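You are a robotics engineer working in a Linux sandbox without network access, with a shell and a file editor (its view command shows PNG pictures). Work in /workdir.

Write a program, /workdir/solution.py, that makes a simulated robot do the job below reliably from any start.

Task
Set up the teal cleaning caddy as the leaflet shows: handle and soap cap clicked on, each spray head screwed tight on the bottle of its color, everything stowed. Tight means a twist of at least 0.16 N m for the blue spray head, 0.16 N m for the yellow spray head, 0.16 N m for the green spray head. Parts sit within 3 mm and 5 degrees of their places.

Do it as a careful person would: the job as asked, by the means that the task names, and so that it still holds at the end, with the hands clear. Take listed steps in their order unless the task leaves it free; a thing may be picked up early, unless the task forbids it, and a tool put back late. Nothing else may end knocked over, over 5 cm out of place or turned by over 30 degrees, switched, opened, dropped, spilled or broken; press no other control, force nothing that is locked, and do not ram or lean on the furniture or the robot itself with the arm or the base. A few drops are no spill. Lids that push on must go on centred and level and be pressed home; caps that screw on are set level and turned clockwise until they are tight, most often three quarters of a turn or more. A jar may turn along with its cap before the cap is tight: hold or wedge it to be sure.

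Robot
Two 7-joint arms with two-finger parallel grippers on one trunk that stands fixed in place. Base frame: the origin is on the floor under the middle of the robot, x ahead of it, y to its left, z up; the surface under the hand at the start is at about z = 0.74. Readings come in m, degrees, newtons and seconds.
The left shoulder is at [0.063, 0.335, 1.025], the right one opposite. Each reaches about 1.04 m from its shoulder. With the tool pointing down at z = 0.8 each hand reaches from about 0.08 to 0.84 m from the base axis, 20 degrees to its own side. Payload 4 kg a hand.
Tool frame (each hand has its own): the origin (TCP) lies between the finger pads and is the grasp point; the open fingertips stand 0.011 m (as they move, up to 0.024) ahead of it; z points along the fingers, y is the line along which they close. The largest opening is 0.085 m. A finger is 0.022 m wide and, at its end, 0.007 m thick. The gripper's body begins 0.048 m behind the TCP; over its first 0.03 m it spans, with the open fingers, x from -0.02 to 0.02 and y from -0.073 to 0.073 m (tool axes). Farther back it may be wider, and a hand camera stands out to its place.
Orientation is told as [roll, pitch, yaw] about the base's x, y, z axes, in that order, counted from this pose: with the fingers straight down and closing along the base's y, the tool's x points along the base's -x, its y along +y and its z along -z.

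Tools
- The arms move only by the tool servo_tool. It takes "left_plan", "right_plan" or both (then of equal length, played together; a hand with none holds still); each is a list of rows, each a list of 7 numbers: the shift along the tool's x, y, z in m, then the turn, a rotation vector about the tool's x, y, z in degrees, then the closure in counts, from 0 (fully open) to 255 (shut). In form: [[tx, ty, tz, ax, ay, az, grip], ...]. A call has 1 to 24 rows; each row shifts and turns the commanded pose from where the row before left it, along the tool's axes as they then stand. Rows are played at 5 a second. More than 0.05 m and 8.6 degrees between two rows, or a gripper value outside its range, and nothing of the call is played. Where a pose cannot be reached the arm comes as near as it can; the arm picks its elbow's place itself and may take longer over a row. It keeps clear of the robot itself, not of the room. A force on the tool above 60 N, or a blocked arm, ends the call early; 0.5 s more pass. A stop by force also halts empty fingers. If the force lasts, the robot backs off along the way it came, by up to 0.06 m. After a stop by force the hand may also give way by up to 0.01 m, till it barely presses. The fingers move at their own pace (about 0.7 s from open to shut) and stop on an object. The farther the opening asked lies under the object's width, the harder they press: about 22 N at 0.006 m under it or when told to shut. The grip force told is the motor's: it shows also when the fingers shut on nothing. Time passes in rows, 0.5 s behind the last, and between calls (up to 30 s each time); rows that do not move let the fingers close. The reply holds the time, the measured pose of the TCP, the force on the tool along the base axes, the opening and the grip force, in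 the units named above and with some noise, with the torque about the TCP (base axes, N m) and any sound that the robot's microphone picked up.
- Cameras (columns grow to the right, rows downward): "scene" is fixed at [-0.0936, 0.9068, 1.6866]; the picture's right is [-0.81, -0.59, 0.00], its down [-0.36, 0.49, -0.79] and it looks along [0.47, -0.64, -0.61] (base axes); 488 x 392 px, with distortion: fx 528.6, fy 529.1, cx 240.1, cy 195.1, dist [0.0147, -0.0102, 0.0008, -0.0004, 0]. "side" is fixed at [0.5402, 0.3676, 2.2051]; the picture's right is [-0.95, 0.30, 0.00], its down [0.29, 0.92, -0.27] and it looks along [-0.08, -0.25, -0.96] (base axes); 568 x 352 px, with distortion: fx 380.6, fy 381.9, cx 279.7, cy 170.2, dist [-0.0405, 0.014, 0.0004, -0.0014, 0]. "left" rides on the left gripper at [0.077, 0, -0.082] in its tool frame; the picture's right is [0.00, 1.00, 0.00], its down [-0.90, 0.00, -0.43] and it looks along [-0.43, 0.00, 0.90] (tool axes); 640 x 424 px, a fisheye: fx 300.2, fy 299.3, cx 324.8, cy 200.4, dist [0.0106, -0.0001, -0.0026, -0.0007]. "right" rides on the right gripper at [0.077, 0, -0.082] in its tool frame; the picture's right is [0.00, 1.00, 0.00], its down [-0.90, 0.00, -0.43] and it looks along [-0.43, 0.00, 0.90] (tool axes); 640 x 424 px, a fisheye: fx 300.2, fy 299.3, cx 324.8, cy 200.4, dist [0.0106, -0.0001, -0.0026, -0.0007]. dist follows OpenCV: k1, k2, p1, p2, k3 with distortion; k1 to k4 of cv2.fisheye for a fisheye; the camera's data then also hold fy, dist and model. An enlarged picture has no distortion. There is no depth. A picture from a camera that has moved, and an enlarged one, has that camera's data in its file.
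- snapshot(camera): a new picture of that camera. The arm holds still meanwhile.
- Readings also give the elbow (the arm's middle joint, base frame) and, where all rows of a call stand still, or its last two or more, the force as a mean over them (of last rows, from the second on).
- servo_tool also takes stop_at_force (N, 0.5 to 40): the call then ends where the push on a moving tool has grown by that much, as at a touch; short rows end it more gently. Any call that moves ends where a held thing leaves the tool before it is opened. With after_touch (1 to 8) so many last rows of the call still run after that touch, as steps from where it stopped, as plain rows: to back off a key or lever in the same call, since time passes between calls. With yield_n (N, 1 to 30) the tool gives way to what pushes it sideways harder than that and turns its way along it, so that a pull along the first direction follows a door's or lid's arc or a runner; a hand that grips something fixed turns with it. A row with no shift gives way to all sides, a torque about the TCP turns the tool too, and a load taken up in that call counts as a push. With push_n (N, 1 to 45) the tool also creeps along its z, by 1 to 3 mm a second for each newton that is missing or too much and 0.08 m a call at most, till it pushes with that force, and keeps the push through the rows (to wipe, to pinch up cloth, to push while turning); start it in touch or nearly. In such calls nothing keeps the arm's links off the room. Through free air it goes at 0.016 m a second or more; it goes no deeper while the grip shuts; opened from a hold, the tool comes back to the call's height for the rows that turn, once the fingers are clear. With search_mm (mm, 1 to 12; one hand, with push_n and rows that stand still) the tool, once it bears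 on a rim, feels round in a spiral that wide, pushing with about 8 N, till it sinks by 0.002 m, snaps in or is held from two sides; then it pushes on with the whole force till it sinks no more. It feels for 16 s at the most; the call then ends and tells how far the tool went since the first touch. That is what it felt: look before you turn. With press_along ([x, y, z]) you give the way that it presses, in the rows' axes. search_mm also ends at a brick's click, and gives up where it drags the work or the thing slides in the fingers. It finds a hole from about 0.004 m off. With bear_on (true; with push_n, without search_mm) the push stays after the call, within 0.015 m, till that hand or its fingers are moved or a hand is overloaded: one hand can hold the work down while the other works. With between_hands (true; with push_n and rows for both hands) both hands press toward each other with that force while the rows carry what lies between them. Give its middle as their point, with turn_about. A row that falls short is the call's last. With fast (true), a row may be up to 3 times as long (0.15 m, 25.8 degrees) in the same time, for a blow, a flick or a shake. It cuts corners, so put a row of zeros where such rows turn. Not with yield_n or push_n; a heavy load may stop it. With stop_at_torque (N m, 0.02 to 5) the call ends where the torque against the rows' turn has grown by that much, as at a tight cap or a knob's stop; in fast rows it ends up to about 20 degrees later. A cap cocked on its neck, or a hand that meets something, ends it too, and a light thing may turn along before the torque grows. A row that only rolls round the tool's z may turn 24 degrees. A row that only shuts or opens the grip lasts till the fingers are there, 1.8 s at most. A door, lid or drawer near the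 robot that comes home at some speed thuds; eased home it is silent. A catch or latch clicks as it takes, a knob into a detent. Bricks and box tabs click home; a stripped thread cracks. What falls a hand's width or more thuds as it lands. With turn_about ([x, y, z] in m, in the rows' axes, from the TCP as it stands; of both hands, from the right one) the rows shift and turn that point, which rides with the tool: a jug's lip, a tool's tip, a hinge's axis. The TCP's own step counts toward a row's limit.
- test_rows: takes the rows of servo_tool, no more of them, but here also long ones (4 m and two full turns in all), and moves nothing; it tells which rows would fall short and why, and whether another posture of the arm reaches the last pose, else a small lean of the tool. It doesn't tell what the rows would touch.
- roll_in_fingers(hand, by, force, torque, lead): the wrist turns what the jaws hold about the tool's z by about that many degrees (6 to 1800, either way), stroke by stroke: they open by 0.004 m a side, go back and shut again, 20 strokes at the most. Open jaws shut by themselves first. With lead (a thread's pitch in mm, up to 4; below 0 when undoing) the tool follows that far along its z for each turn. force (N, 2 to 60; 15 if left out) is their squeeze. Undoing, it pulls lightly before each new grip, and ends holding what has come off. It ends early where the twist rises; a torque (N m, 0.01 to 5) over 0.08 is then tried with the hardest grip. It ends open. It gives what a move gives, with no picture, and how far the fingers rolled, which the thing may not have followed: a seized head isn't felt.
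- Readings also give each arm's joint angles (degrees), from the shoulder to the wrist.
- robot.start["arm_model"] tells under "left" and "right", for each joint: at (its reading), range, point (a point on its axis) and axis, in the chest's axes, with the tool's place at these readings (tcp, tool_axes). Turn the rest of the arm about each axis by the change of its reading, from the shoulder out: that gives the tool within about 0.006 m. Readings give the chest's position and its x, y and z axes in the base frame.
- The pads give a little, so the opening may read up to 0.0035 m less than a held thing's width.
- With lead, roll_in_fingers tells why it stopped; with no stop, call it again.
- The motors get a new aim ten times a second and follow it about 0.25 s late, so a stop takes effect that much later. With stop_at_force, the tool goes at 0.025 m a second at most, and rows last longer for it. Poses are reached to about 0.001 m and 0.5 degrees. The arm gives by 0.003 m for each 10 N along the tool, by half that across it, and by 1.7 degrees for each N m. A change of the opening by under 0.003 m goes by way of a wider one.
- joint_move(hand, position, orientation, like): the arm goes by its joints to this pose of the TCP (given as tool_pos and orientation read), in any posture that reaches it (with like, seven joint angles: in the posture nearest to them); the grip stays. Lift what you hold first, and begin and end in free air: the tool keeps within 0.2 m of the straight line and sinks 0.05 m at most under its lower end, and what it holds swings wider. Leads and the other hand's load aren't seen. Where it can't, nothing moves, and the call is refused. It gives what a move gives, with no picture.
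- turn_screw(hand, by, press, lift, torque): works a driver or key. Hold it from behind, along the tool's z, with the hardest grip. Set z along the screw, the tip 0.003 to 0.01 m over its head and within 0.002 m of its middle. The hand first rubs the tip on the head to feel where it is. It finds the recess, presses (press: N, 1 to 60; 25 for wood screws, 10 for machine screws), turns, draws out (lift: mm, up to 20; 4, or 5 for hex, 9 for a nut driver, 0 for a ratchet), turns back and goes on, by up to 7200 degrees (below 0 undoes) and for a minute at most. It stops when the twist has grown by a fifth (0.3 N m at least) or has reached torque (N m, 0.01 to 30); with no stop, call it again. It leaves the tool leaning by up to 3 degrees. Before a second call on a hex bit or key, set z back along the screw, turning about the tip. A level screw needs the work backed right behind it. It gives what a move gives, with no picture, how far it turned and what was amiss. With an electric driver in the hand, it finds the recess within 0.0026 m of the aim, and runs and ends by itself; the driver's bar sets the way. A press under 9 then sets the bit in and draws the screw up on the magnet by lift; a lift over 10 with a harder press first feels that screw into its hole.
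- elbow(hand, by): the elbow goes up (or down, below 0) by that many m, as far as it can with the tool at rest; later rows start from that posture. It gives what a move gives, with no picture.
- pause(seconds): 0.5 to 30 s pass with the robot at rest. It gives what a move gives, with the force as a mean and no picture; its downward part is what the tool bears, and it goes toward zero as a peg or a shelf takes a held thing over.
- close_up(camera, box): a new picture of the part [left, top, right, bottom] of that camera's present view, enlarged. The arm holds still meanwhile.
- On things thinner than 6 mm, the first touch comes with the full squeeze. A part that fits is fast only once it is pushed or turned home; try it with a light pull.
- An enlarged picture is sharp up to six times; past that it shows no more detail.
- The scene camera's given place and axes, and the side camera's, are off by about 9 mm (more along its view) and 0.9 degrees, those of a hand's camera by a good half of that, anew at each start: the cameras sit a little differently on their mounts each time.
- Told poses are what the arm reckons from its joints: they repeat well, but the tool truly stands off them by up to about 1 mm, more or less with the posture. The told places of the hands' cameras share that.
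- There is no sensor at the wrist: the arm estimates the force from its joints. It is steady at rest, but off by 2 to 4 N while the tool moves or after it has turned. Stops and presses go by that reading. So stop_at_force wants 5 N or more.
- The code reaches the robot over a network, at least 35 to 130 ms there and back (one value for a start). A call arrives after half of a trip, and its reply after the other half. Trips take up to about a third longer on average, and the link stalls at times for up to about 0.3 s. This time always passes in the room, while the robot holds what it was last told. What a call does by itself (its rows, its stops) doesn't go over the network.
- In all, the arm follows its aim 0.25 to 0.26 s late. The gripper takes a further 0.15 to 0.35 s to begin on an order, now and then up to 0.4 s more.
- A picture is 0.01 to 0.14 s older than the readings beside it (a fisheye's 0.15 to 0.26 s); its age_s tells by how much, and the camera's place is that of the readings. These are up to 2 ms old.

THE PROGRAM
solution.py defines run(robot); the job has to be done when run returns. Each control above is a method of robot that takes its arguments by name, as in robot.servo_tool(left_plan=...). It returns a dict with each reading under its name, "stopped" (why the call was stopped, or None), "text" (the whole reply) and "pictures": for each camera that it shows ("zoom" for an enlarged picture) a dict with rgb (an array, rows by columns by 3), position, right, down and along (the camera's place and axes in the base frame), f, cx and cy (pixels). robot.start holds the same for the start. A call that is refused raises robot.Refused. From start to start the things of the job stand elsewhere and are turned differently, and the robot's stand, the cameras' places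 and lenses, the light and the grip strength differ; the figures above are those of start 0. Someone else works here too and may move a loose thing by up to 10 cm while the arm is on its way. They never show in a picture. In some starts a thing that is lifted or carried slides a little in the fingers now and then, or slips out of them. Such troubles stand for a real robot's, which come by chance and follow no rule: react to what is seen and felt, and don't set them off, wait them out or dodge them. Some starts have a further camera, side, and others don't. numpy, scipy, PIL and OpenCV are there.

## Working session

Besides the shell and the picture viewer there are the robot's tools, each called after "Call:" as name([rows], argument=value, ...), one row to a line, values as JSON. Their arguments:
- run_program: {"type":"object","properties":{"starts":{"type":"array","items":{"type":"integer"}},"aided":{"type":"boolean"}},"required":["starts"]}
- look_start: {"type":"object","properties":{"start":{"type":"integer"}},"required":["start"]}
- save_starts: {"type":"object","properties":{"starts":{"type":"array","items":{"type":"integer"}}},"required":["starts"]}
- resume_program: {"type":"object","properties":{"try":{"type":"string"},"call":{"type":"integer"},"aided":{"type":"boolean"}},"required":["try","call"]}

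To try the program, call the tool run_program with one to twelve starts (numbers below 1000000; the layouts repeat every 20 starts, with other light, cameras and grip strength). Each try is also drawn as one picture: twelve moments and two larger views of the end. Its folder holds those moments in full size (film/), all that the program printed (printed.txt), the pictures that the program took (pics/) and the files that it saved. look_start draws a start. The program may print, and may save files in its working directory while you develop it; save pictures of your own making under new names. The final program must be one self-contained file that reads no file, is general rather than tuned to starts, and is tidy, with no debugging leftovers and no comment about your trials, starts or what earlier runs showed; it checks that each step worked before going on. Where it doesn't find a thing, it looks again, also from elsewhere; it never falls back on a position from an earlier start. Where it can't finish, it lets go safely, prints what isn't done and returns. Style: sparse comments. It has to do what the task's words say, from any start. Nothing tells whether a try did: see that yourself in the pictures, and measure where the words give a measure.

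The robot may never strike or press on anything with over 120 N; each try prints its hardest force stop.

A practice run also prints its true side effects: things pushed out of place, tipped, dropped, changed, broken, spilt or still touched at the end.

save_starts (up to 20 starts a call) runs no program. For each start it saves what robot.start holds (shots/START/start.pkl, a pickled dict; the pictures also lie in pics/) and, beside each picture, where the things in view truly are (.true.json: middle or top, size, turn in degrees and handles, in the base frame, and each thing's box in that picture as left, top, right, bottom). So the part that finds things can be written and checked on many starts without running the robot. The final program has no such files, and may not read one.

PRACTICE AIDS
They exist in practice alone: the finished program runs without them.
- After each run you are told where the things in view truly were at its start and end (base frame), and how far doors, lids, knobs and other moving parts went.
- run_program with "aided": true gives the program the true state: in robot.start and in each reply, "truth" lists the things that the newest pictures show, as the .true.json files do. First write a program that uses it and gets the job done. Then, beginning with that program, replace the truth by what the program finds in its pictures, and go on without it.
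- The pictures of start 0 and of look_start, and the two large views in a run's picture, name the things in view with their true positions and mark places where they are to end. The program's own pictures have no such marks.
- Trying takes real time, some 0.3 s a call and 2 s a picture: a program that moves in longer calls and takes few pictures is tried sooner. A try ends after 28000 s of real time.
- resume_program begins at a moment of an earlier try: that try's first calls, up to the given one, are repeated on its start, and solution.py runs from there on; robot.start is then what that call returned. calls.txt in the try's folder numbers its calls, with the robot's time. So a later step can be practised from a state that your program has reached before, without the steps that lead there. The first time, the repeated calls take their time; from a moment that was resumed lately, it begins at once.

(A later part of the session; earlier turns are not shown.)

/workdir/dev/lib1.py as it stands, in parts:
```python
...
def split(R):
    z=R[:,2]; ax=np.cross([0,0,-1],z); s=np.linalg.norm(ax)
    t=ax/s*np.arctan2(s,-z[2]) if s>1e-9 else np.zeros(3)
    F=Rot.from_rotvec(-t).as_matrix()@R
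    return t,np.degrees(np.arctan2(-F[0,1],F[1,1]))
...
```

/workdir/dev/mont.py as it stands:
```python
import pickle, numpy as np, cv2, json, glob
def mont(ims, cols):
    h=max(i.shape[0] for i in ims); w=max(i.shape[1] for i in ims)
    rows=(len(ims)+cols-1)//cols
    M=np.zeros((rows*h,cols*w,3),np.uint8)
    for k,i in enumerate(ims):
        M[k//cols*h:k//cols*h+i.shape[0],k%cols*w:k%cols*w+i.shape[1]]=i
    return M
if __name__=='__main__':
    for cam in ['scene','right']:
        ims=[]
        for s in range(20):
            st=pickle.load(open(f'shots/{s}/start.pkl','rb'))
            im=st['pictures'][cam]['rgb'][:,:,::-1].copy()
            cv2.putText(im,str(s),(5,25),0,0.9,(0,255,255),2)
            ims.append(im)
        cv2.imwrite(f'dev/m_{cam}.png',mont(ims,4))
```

Call:
run_program(starts=[111,112,114,115,116,118,119,100], aided=false)

```text
start 111: the program ran to its end; ended at 995 s after 541 calls; force stops 0; side effects: none; picture: runs/038_start111/film.png
truly, at the start (base frame, m): cleaning caddy middle [0.556, 0.108, 0.77], turned -94.0 degrees; blue spray bottle middle [0.813, 0.468, 0.808], turned -49.0 degrees; yellow spray bottle middle [0.401, 0.124, 0.808], turned -21.0 degrees; green spray bottle middle [0.579, 0.357, 0.808], turned -178.0 degrees; dryer sheet box middle [0.739, -0.168, 0.79], turned -137.0 degrees; eraser pad middle [0.433, -0.101, 0.787], turned 126.0 degrees; soap bottle middle [0.439, -0.203, 0.791], turned -178.0 degrees; trash bag roll middle [0.547, -0.404, 0.787], turned 27.0 degrees; scrub brush middle [0.699, -0.02, 0.789], turned -85.0 degrees; caddy handle middle [0.534, -0.294, 0.826], turned 0.0 degrees; blue spray head middle [0.475, 0.463, 0.84], turned -88.0 degrees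; yellow spray head middle [0.56, 0.466, 0.84], turned -88.0 degrees; green spray head middle [0.645, 0.468, 0.84], turned -88.0 degrees; soap cap middle [0.663, -0.111, 0.75], turned -136.0 degrees; drying stand middle [0.56, 0.453, 0.8], turned -88.0 degrees; slotted holder middle [0.534, -0.293, 0.758], turned -90.0 degrees
truly, at the end (base frame, m): cleaning caddy middle [0.556, 0.107, 0.77], turned -94.0 degrees; blue spray bottle middle [0.609, 0.184, 0.812], turned -70.0 degrees; yellow spray bottle middle [0.604, 0.104, 0.812], turned -9.0 degrees; green spray bottle middle [0.599, 0.021, 0.812], turned 163.0 degrees; dryer sheet box middle [0.513, 0.202, 0.794], turned -94.0 degrees; eraser pad middle [0.509, 0.14, 0.791], turned 86.0 degrees; soap bottle middle [0.505, 0.095, 0.795], turned -166.0 degrees; trash bag roll middle [0.502, 0.048, 0.791], turned 98.0 degrees; scrub brush middle [0.501, 0.003, 0.793], turned -104.0 degrees; caddy handle middle [0.556, 0.107, 0.825], turned 86.0 degrees; blue spray head middle [0.622, 0.183, 0.845], turned 176.0 degrees; yellow spray head middle [0.618, 0.103, 0.845], turned 177.0 degrees; green spray head middle [0.612, 0.02, 0.845], turned 177.0 degrees; soap cap middle [0.505, 0.095, 0.844], turned -126.0 degrees; drying stand middle [0.56, 0.453, 0.8], turned -88.0 degrees; slotted holder middle [0.534, -0.293, 0.758], turned -90.0 degrees
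Setback with the yellow head: the yellow head has slid.
Setback with the yellow head: the yellow head has slid.
The caddy is set up.

start 112: the program ran to its end; ended at 953 s after 536 calls; force stops 0; side effects: none; picture: runs/038_start112/film.png
truly, at the start (base frame, m): cleaning caddy middle [0.511, 0.065, 0.77], turned -90.0 degrees; blue spray bottle middle [0.402, 0.282, 0.808], turned -110.0 degrees; yellow spray bottle middle [0.523, 0.283, 0.808], turned 26.0 degrees; green spray bottle middle [0.36, 0.19, 0.808], turned 30.0 degrees; dryer sheet box middle [0.643, 0.051, 0.79], turned -107.0 degrees; eraser pad middle [0.556, -0.419, 0.787], turned 2.0 degrees; soap bottle middle [0.333, -0.015, 0.791], turned -87.0 degrees; trash bag roll middle [0.511, -0.172, 0.787], turned 12.0 degrees; scrub brush middle [0.434, -0.114, 0.789], turned 147.0 degrees; caddy handle middle [0.45, -0.332, 0.826], turned -4.0 degrees; blue spray head middle [0.383, 0.478, 0.84], turned -95.0 degrees; yellow spray head middle [0.468, 0.471, 0.84], turned -95.0 degrees; green spray head middle [0.552, 0.463, 0.84], turned -95.0 degrees; soap cap middle [0.647, -0.033, 0.75], turned 137.0 degrees; slotted holder middle [0.45, -0.33, 0.758], turned -94.0 degrees; drying stand middle [0.466, 0.457, 0.8], turned -95.0 degrees
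truly, at the end (base frame, m): cleaning caddy middle [0.512, 0.065, 0.77], turned -90.0 degrees; blue spray bottle middle [0.56, 0.146, 0.812], turned -110.0 degrees; yellow spray bottle middle [0.56, 0.066, 0.812], turned 0.0 degrees; green spray bottle middle [0.558, -0.016, 0.812], turned 24.0 degrees; dryer sheet box middle [0.461, 0.157, 0.794], turned 89.0 degrees; eraser pad middle [0.461, 0.097, 0.791], turned 90.0 degrees; soap bottle middle [0.461, 0.05, 0.795], turned -58.0 degrees; trash bag roll middle [0.461, 0.004, 0.791], turned 57.0 degrees; scrub brush middle [0.462, -0.041, 0.793], turned 176.0 degrees; caddy handle middle [0.512, 0.065, 0.825], turned 90.0 degrees; blue spray head middle [0.573, 0.146, 0.845], turned -180.0 degrees; yellow spray head middle [0.573, 0.066, 0.845], turned -180.0 degrees; green spray head middle [0.571, -0.016, 0.845], turned -180.0 degrees; soap cap middle [0.461, 0.05, 0.844], turned -73.0 degrees; drying stand middle [0.466, 0.457, 0.8], turned -95.0 degrees; slotted holder middle [0.45, -0.331, 0.758], turned -93.0 degrees
The caddy is set up.

start 114: the program ran to its end; ended at 917 s after 514 calls; force stops 0; side effects: none; picture: runs/038_start114/film.png
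truly, at the start (base frame, m): cleaning caddy middle [0.54, 0.037, 0.77], turned -89.0 degrees; blue spray bottle middle [0.423, 0.288, 0.808], turned 48.0 degrees; yellow spray bottle middle [0.684, 0.066, 0.808], turned -76.0 degrees; green spray bottle middle [0.391, 0.169, 0.808], turned -143.0 degrees; dryer sheet box middle [0.497, -0.498, 0.79], turned 71.0 degrees; eraser pad middle [0.409, -0.181, 0.787], turned -115.0 degrees; soap bottle middle [0.434, -0.377, 0.791], turned 99.0 degrees; trash bag roll middle [0.572, -0.204, 0.787], turned 24.0 degrees; scrub brush middle [0.684, -0.052, 0.789], turned -38.0 degrees; caddy handle middle [0.556, -0.317, 0.826], turned 4.0 degrees; blue spray head middle [0.546, 0.351, 0.84], turned -80.0 degrees; yellow spray head middle [0.63, 0.366, 0.84], turned -80.0 degrees; green spray head middle [0.713, 0.381, 0.84], turned -80.0 degrees; soap cap middle [0.827, -0.284, 0.75], turned -153.0 degrees; slotted holder middle [0.556, -0.316, 0.758], turned -86.0 degrees; drying stand middle [0.632, 0.353, 0.8], turned -80.0 degrees
truly, at the end (base frame, m): cleaning caddy middle [0.541, 0.037, 0.77], turned -89.0 degrees; blue spray bottle middle [0.589, 0.12, 0.812], turned 28.0 degrees; yellow spray bottle middle [0.588, 0.038, 0.812], turned -71.0 degrees; green spray bottle middle [0.591, -0.045, 0.812], turned 144.0 degrees; dryer sheet box middle [0.491, 0.127, 0.794], turned -89.0 degrees; eraser pad middle [0.49, 0.066, 0.791], turned -89.0 degrees; soap bottle middle [0.491, 0.02, 0.795], turned 129.0 degrees; trash bag roll middle [0.492, -0.027, 0.791], turned 70.0 degrees; scrub brush middle [0.492, -0.072, 0.793], turned 22.0 degrees; caddy handle middle [0.541, 0.037, 0.825], turned 91.0 degrees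; blue spray head middle [0.602, 0.12, 0.845], turned -179.0 degrees; yellow spray head middle [0.602, 0.038, 0.845], turned -179.0 degrees; green spray head middle [0.604, -0.045, 0.845], turned -178.0 degrees; soap cap middle [0.491, 0.02, 0.844], turned -122.0 degrees
Setback with the bag roll: the bag roll has slid.
The caddy is set up.

start 115: the program ran to its end; ended at 873 s after 494 calls; force stops 0; side effects: none; picture: runs/038_start115/film.png
truly, at the start (base frame, m): cleaning caddy middle [0.536, 0.031, 0.77], turned -84.0 degrees; blue spray bottle middle [0.36, 0.117, 0.808], turned 178.0 degrees; yellow spray bottle middle [0.382, 0.222, 0.808], turned -109.0 degrees; green spray bottle middle [0.324, 0.365, 0.808], turned 39.0 degrees; dryer sheet box middle [0.554, -0.21, 0.79], turned -6.0 degrees; eraser pad middle [0.414, -0.195, 0.787], turned -14.0 degrees; soap bottle middle [0.34, -0.22, 0.791], turned 114.0 degrees; trash bag roll middle [0.572, -0.152, 0.787], turned 70.0 degrees; scrub brush middle [0.562, -0.328, 0.789], turned 71.0 degrees; caddy handle middle [0.525, -0.422, 0.826], turned 9.0 degrees; blue spray head middle [0.454, 0.372, 0.84], turned -80.0 degrees; yellow spray head middle [0.538, 0.386, 0.84], turned -80.0 degrees; green spray head middle [0.622, 0.4, 0.84], turned -80.0 degrees; soap cap middle [0.481, -0.287, 0.75], turned 159.0 degrees; drying stand middle [0.54, 0.373, 0.8], turned -80.0 degrees
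truly, at the end (base frame, m): cleaning caddy middle [0.538, 0.03, 0.77], turned -84.0 degrees; blue spray bottle middle [0.578, 0.116, 0.812], turned -166.0 degrees; yellow spray bottle middle [0.584, 0.035, 0.812], turned -111.0 degrees; green spray bottle middle [0.594, -0.046, 0.812], turned 0.0 degrees; dryer sheet box middle [0.479, 0.116, 0.794], turned 96.0 degrees; eraser pad middle [0.485, 0.055, 0.791], turned -85.0 degrees; soap bottle middle [0.488, 0.008, 0.795], turned 90.0 degrees; trash bag roll middle [0.494, -0.038, 0.791], turned 121.0 degrees; scrub brush middle [0.5, -0.082, 0.793], turned 152.0 degrees; caddy handle middle [0.538, 0.03, 0.825], turned 96.0 degrees; blue spray head middle [0.592, 0.117, 0.845], turned -174.0 degrees; yellow spray head middle [0.597, 0.036, 0.845], turned -174.0 degrees; green spray head middle [0.607, -0.044, 0.845], turned -174.0 degrees; soap cap middle [0.488, 0.008, 0.844], turned 164.0 degrees; slotted holder middle [0.525, -0.421, 0.758], turned -81.0 degrees; drying stand middle [0.54, 0.373, 0.8], turned -80.0 degrees
The caddy is set up.

start 116: the program ran to its end; ended at 1252 s after 691 calls; force stops 0; side effects: none; picture: runs/038_start116/film.png
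truly, at the start (base frame, m): cleaning caddy middle [0.582, 0.107, 0.77], turned -155.0 degrees; blue spray bottle middle [0.849, 0.383, 0.808], turned 92.0 degrees; yellow spray bottle middle [0.612, 0.3, 0.808], turned 70.0 degrees; green spray bottle middle [0.449, 0.304, 0.808], turned -57.0 degrees; dryer sheet box middle [0.743, -0.152, 0.79], turned -79.0 degrees; eraser pad middle [0.841, -0.218, 0.787], turned 0.0 degrees; soap bottle middle [0.465, -0.111, 0.791], turned -98.0 degrees; trash bag roll middle [0.658, -0.124, 0.787], turned 166.0 degrees; scrub brush middle [0.555, -0.104, 0.789], turned -99.0 degrees; caddy handle middle [0.724, -0.35, 0.826], turned -22.0 degrees; blue spray head middle [0.531, 0.434, 0.84], turned -91.0 degrees; yellow spray head middle [0.616, 0.432, 0.84], turned -91.0 degrees; green spray head middle [0.701, 0.43, 0.84], turned -91.0 degrees; soap cap middle [0.583, -0.167, 0.75], turned -137.0 degrees; drying stand middle [0.616, 0.419, 0.8], turned -91.0 degrees
truly, at the end (base frame, m): cleaning caddy middle [0.55, 0.09, 0.77], turned -155.0 degrees; blue spray bottle middle [0.645, 0.082, 0.812], turned 52.0 degrees; yellow spray bottle middle [0.572, 0.046, 0.812], turned 19.0 degrees; green spray bottle middle [0.498, 0.011, 0.812], turned -109.0 degrees; dryer sheet box middle [0.611, 0.175, 0.794], turned -154.0 degrees; eraser pad middle [0.555, 0.147, 0.791], turned 25.0 degrees; soap bottle middle [0.514, 0.129, 0.795], turned -27.0 degrees; trash bag roll middle [0.472, 0.108, 0.791], turned 147.0 degrees; scrub brush middle [0.432, 0.089, 0.793], turned -134.0 degrees; caddy handle middle [0.55, 0.09, 0.825], turned 25.0 degrees; blue spray head middle [0.651, 0.07, 0.845], turned 116.0 degrees;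 yellow spray head middle [0.578, 0.034, 0.845], turned 116.0 degrees; green spray head middle [0.503, -0.001, 0.845], turned 115.0 degrees; soap cap middle [0.514, 0.129, 0.844], turned -21.0 degrees; drying stand middle [0.616, 0.419, 0.8], turned -91.0 degrees
Setback with the handle: the handle didn't go in.
Setback with the handle: the handle didn't go in.
Setback with the handle: the caddy isn't where it was.
Setback with the handle: the handle didn't go in.
Setback with the handle: the caddy isn't where it was.
The caddy is set up.

start 118: the program ran to its end; ended at 1998 s after 1090 calls; force stops 0; side effects: none; picture: runs/038_start118/film.png
truly, at the start (base frame, m): cleaning caddy middle [0.611, -0.085, 0.77], turned -90.0 degrees; blue spray bottle middle [0.543, 0.098, 0.808], turned 69.0 degrees; yellow spray bottle middle [0.819, 0.265, 0.808], turned -91.0 degrees; green spray bottle middle [0.465, -0.238, 0.808], turned -172.0 degrees; dryer sheet box middle [0.591, -0.388, 0.79], turned 128.0 degrees; eraser pad middle [0.658, -0.274, 0.787], turned -46.0 degrees; soap bottle middle [0.445, -0.067, 0.791], turned 151.0 degrees; trash bag roll middle [0.537, -0.306, 0.787], turned 116.0 degrees; scrub brush middle [0.756, -0.376, 0.789], turned 8.0 degrees; caddy handle middle [0.602, -0.496, 0.826], turned 1.0 degrees; blue spray head middle [0.539, 0.224, 0.84], turned -72.0 degrees; yellow spray head middle [0.62, 0.251, 0.84], turned -72.0 degrees; green spray head middle [0.7, 0.278, 0.84], turned -72.0 degrees; soap cap middle [0.599, -0.613, 0.75], turned -47.0 degrees; drying stand middle [0.624, 0.238, 0.8], turned -72.0 degrees; slotted holder middle [0.601, -0.494, 0.758], turned -89.0 degrees
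truly, at the end (base frame, m): cleaning caddy middle [0.613, -0.087, 0.77], turned -90.0 degrees; blue spray bottle middle [0.662, -0.005, 0.812], turned 64.0 degrees; yellow spray bottle middle [0.661, -0.088, 0.812], turned -64.0 degrees; green spray bottle middle [0.661, -0.168, 0.812], turned 83.0 degrees; dryer sheet box middle [0.563, 0.005, 0.794], turned -91.0 degrees; eraser pad middle [0.563, -0.057, 0.791], turned -90.0 degrees; soap bottle middle [0.565, -0.103, 0.795], turned 131.0 degrees; trash bag roll middle [0.564, -0.149, 0.791], turned 126.0 degrees; scrub brush middle [0.563, -0.194, 0.793], turned 83.0 degrees; caddy handle middle [0.613, -0.087, 0.825], turned 90.0 degrees; blue spray head middle [0.676, -0.005, 0.845], turned -180.0 degrees; yellow spray head middle [0.674, -0.088, 0.845], turned 179.0 degrees; green spray head middle [0.674, -0.168, 0.845], turned -180.0 degrees; soap cap middle [0.48, 0.101, 0.75], turned 122.0 degrees; slotted holder middle [0.601, -0.495, 0.758], turned -89.0 degrees
Setback with the handle: the handle has slid.
Setback with the handle: the handle has slid.
Setback with the eraser: the eraser has slid.
Setback with the soap: stopped in row 12 (right hand): the held thing left the tool; the commanded pose is now the measured one.
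Setback with the soap cap: stopped in row 19 (right hand): the held thing left the tool; the commanded pose is now the measured one.
Setback with the soap cap: the soap cap isn't where it was.
Setback with the soap cap: the soap cap isn't where it was.
Setback with the soap cap: no room to set the soap cap down.
Setback with the soap cap: no room to set the soap cap down.
Setback with the soap cap: no room to set the soap cap down.
Setback with the soap cap: the soap cap didn't go in.
Setback with the soap cap: the soap cap didn't go in.
Setback with the soap cap: the soap cap didn't go in.
Setback with the soap cap: the soap cap didn't go in.
Setback with the soap cap: the soap cap didn't go in.
Setback with the soap cap: the soap cap didn't go in.
Setback with the soap cap: the soap cap didn't go in.
Not done: soap cap.

start 119: the program ran to its end; ended at 934 s after 517 calls; force stops 0; side effects: none; picture: runs/038_start119/film.png
truly, at the start (base frame, m): cleaning caddy middle [0.549, 0.015, 0.77], turned -175.0 degrees; blue spray bottle middle [0.4, 0.232, 0.808], turned -100.0 degrees; yellow spray bottle middle [0.686, 0.232, 0.808], turned -96.0 degrees; green spray bottle middle [0.591, 0.203, 0.808], turned -144.0 degrees; dryer sheet box middle [0.436, -0.159, 0.79], turned -89.0 degrees; eraser pad middle [0.64, -0.129, 0.787], turned 123.0 degrees; soap bottle middle [0.622, -0.295, 0.791], turned 99.0 degrees; trash bag roll middle [0.496, -0.295, 0.787], turned 3.0 degrees; scrub brush middle [0.517, -0.41, 0.789], turned -33.0 degrees; caddy handle middle [0.647, -0.477, 0.826], turned -2.0 degrees; blue spray head middle [0.456, 0.374, 0.84], turned -97.0 degrees; yellow spray head middle [0.541, 0.364, 0.84], turned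 -97.0 degrees; green spray head middle [0.625, 0.353, 0.84], turned -97.0 degrees; soap cap middle [0.577, -0.221, 0.75], turned -9.0 degrees; drying stand middle [0.539, 0.351, 0.8], turned -97.0 degrees
truly, at the end (base frame, m): cleaning caddy middle [0.551, 0.013, 0.77], turned -175.0 degrees; blue spray bottle middle [0.637, -0.027, 0.812], turned -175.0 degrees; yellow spray bottle middle [0.555, -0.035, 0.812], turned -156.0 degrees; green spray bottle middle [0.473, -0.042, 0.812], turned 157.0 degrees; dryer sheet box middle [0.637, 0.072, 0.794], turned 5.0 degrees; eraser pad middle [0.576, 0.066, 0.791], turned -175.0 degrees; soap bottle middle [0.529, 0.062, 0.795], turned 179.0 degrees; trash bag roll middle [0.484, 0.058, 0.791], turned -21.0 degrees; scrub brush middle [0.44, 0.054, 0.793], turned -28.0 degrees; caddy handle middle [0.551, 0.013, 0.825], turned 5.0 degrees; blue spray head middle [0.638, -0.04, 0.845], turned 96.0 degrees; yellow spray head middle [0.556, -0.048, 0.845], turned 95.0 degrees; green spray head middle [0.474, -0.055, 0.845], turned 95.0 degrees; soap cap middle [0.529, 0.062, 0.844], turned 56.0 degrees; drying stand middle [0.539, 0.351, 0.8], turned -97.0 degrees
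Setback with the dryer box: the caddy isn't where it was.
The caddy is set up.

start 100: the program ran to its end; ended at 1128 s after 580 calls; force stops 0; side effects: none; picture: runs/038_start100/film.png
truly, at the start (base frame, m): cleaning caddy middle [0.5, 0.025, 0.77], turned 6.0 degrees; blue spray bottle middle [0.57, 0.207, 0.808], turned 3.0 degrees; yellow spray bottle middle [0.652, 0.196, 0.808], turned 115.0 degrees; green spray bottle middle [0.405, 0.234, 0.808], turned 29.0 degrees; dryer sheet box middle [0.587, -0.112, 0.79], turned 0.0 degrees; eraser pad middle [0.609, -0.339, 0.787], turned 116.0 degrees; soap bottle middle [0.439, -0.203, 0.791], turned -124.0 degrees; trash bag roll middle [0.454, -0.12, 0.787], turned -40.0 degrees; scrub brush middle [0.522, -0.204, 0.789], turned -97.0 degrees; caddy handle middle [0.577, -0.444, 0.826], turned -2.0 degrees; blue spray head middle [0.599, 0.365, 0.84], turned -94.0 degrees; yellow spray head middle [0.683, 0.359, 0.84], turned -94.0 degrees; green spray head middle [0.768, 0.354, 0.84], turned -94.0 degrees; soap cap middle [0.599, -0.25, 0.75], turned 100.0 degrees; drying stand middle [0.683, 0.346, 0.8], turned -94.0 degrees; leaflet middle [0.771, -0.091, 0.873], turned -92.0 degrees
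truly, at the end (base frame, m): cleaning caddy middle [0.502, 0.02, 0.77], turned 5.0 degrees; blue spray bottle middle [0.414, 0.06, 0.812], turned -21.0 degrees; yellow spray bottle middle [0.499, 0.068, 0.812], turned 39.0 degrees; green spray bottle middle [0.58, 0.074, 0.812], turned 0.0 degrees; dryer sheet box middle [0.415, -0.036, 0.794], turned 4.0 degrees; eraser pad middle [0.476, -0.031, 0.791], turned -175.0 degrees; soap bottle middle [0.522, -0.029, 0.795], turned 165.0 degrees; trash bag roll middle [0.57, -0.025, 0.791], turned -95.0 degrees; scrub brush middle [0.614, -0.021, 0.793], turned -121.0 degrees; caddy handle middle [0.502, 0.02, 0.825], turned 5.0 degrees; blue spray head middle [0.413, 0.073, 0.845], turned -85.0 degrees; yellow spray head middle [0.497, 0.081, 0.845], turned -85.0 degrees; green spray head middle [0.579, 0.087, 0.845], turned -84.0 degrees; soap cap middle [0.522, -0.029, 0.844], turned 146.0 degrees; slotted holder middle [0.577, -0.443, 0.758], turned -92.0 degrees
The caddy is set up.
```

```bash
cd /workdir; ls runs/037_start110/pics | tail -8; ls runs/037_start110/film
```

```text
567_left.json
567_left.png
574_right.json
574_right.png
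579_right.json
579_right.png
585_right.json
585_right.png
00_0s.png
01_59s.png
02_89s.png
03_127s.png
04_183s.png
05_229s.png
06_325s.png
07_408s.png
08_565s.png
09_786s.png
10_873s.png
11_994s.png
```

```bash
cd /workdir; ls runs/038_start118/pics | grep png | tr '\n' ' '; echo; ls runs/038_start116/pics | grep png | head -50 | tr '\n' ' '; cat dev/sheet.py; head -c 600 runs/038_start118/pics/$(ls runs/038_start118/pics | grep json | tail -1)
```

```text
000_left.png 000_right.png 000_scene.png 000_side.png 002_left.png 004_left.png 007_left.png 009_right.png 012_right.png 015_right.png 022_right.png 027_right.png 029_right.png 037_right.png 038_left.png 045_right.png 052_right.png 053_left.png 060_right.png 067_right.png 068_left.png 074_right.png 079_right.png 086_right.png 094_left.png 1004_right.png 1005_left.png 1011_right.png 1015_right.png 101_left.png 103_left.png 1041_right.png 1042_left.png 1049_right.png 1053_right.png 1079_right.png 1080_left.png 1085_right.png 1089_right.png 108_left.png 1120_right.png 1124_right.png 112_left.png 1130_left.png 1134_left.png 1140_right.png 1144_right.png 1148_right.png 120_left.png 126_left.png 130_left.png 132_left.png 139_left.png 143_left.png 153_left.png 162_right.png 166_right.png 169_right.png 174_right.png 178_right.png 185_right.png 193_left.png 197_left.png 199_left.png 209_left.png 214_left.png 221_left.png 229_right.png 234_right.png 255_right.png 265_left.png 269_left.png 271_left.png 279_left.png 284_left.png 293_left.png 301_right.png 306_right.png 328_right.png 335_left.png 339_left.png 341_left.png 348_left.png 353_left.png 359_left.png 369_right.png 373_right.png 394_right.png 397_right.png 402_right.png 406_right.png 412_right.png 417_right.png 423_right.png 428_right.png 432_right.png 434_right.png 440_right.png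 447_right.png 448_left.png 454_right.png 458_right.png 467_right.png 471_right.png 475_right.png 477_right.png 486_right.png 490_right.png 494_right.png 498_right.png 503_right.png 506_right.png 513_right.png 517_right.png 525_right.png 529_right.png 533_right.png 535_right.png 546_right.png 549_right.png 553_right.png 559_right.png 562_right.png 567_right.png 571_right.png 575_right.png 579_right.png 583_right.png 589_right.png 593_right.png 596_right.png 601_right.png 605_right.png 610_right.png 614_right.png 620_right.png 623_right.png 627_right.png 631_right.png 634_right.png 641_right.png 645_right.png 649_right.png 653_right.png 655_right.png 668_right.png 671_right.png 676_right.png 681_right.png 684_right.png 688_right.png 693_right.png 699_right.png 704_right.png 706_right.png 716_right.png 717_left.png 733_right.png 737_right.png 739_right.png 743_right.png 747_right.png 753_right.png 757_right.png 761_right.png 763_right.png 767_right.png 771_right.png 777_right.png 783_right.png 787_right.png 790_right.png 795_right.png 800_right.png 804_right.png 808_right.png 812_right.png 816_right.png 822_right.png 826_right.png 832_right.png 837_right.png 839_right.png 848_right.png 849_left.png 855_right.png 859_right.png 886_right.png 887_left.png 894_right.png 898_right.png 925_right.png 926_left.png 932_right.png 937_right.png 965_right.png 966_left.png 971_right.png 975_right.png 
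000_left.png 000_right.png 000_scene.png 000_side.png 002_left.png 005_left.png 008_left.png 010_right.png 013_right.png 016_right.png 024_right.png 028_right.png 031_right.png 047_right.png 051_right.png 056_right.png 064_right.png 068_right.png 071_right.png 080_right.png 081_left.png 089_right.png 096_right.png 112_right.png 113_left.png 121_right.png 126_right.png 136_right.png 137_left.png 144_right.png 155_left.png 160_left.png 166_left.png 179_right.png 180_left.png 190_right.png 196_right.png 208_right.png 209_left.png 216_right.png 226_left.png 230_left.png 234_left.png 245_right.png 246_left.png 254_right.png 258_right.png 265_right.png 272_left.png 277_left.png import cv2,glob,sys
sys.path.insert(0,'dev')
from mont import mont
# usage: sheet.py dir pattern from to cols scale flip
d,pat=sys.argv[1],sys.argv[2]; a,b,cols=map(int,sys.argv[3:6]); sc=float(sys.argv[6]); flip=len(sys.argv)>7
fs=sorted(glob.glob(f'{d}/{pat}'))[a:b or None]
ims=[]
for f in fs:
    i=cv2.imread(f)
    if flip: i=i[::-1,::-1].copy()
    i=cv2.resize(i,None,fx=sc,fy=sc,interpolation=cv2.INTER_AREA if sc<1 else cv2.INTER_CUBIC)
    cv2.putText(i,f.split('/')[-1][:-4],(3,14),0,0.5,(0,255,255),1); ims.append(i)
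cv2.imwrite('dev/t.png',mont(ims,cols))
{"position": [0.5365, -0.0532, 0.9786], "right": [-0.8671, -0.498, -0.0005], "down": [-0.3915, 0.6823, -0.6174], "along": [0.3079, -0.5352, -0.7866], "f": 300.2, "cx": 324.8, "cy": 200.4, "fy": 299.3, "dist": [0.0106, -0.0001, -0.0026, -0.0007], "model": "fisheye", "age_s": 0.237}
```

View /workdir/runs/038_start118/film.png

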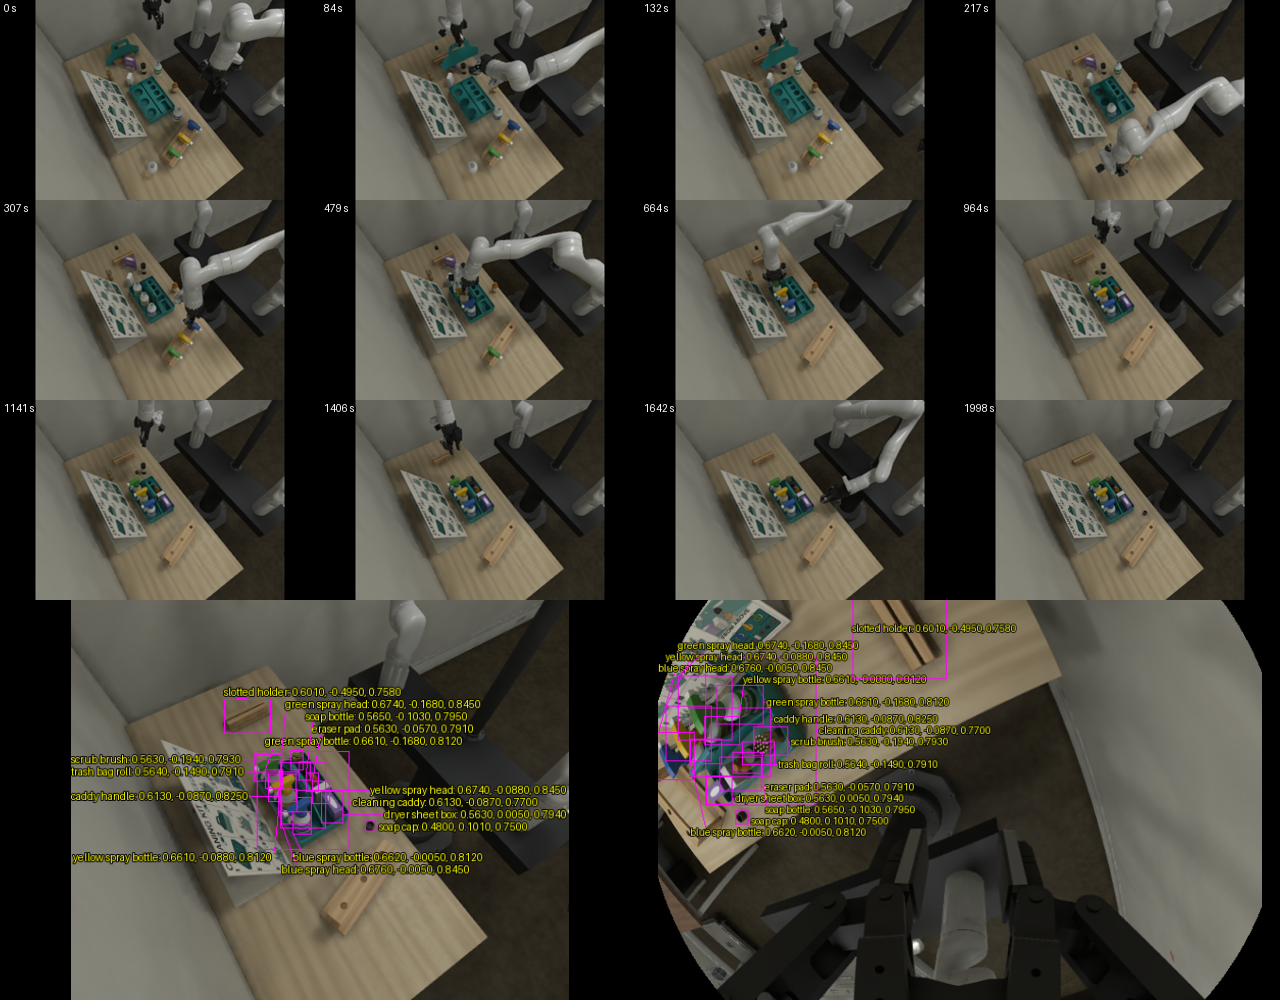

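```bash
cd /workdir; cat > dev/sh2.py <<'EOF'
import cv2,glob,sys
sys.path.insert(0,'dev')
from mont import mont
d=sys.argv[1]; cols=int(sys.argv[2]); box=tuple(map(int,sys.argv[3].split(','))); sc=float(sys.argv[4]); ims=[]
for n in sys.argv[5:]:
    f=glob.glob(f'{d}/pics/{int(n):03d}_*.png')[0]
    i=cv2.imread(f)[box[1]:box[3],box[0]:box[2]]
    i=(255*(i/255.)**0.65).astype('uint8')
    i=cv2.resize(i,None,fx=sc,fy=sc,interpolation=cv2.INTER_AREA if sc<1 else cv2.INTER_CUBIC)
    cv2.putText(i,f.split('/')[-1][:-4],(3,14),0,0.5,(0,255,255),1); ims.append(i)
cv2.imwrite('dev/t.png',mont(ims,cols))
EOF
python3 dev/sh2.py runs/038_start118 5 120,60,520,380 0.75 571 575 579 589 605 623 627 631 645 649 653 655 668 688 699 704 706 716 717 733 737 739 837 839 859
```

```text
(no output)
```

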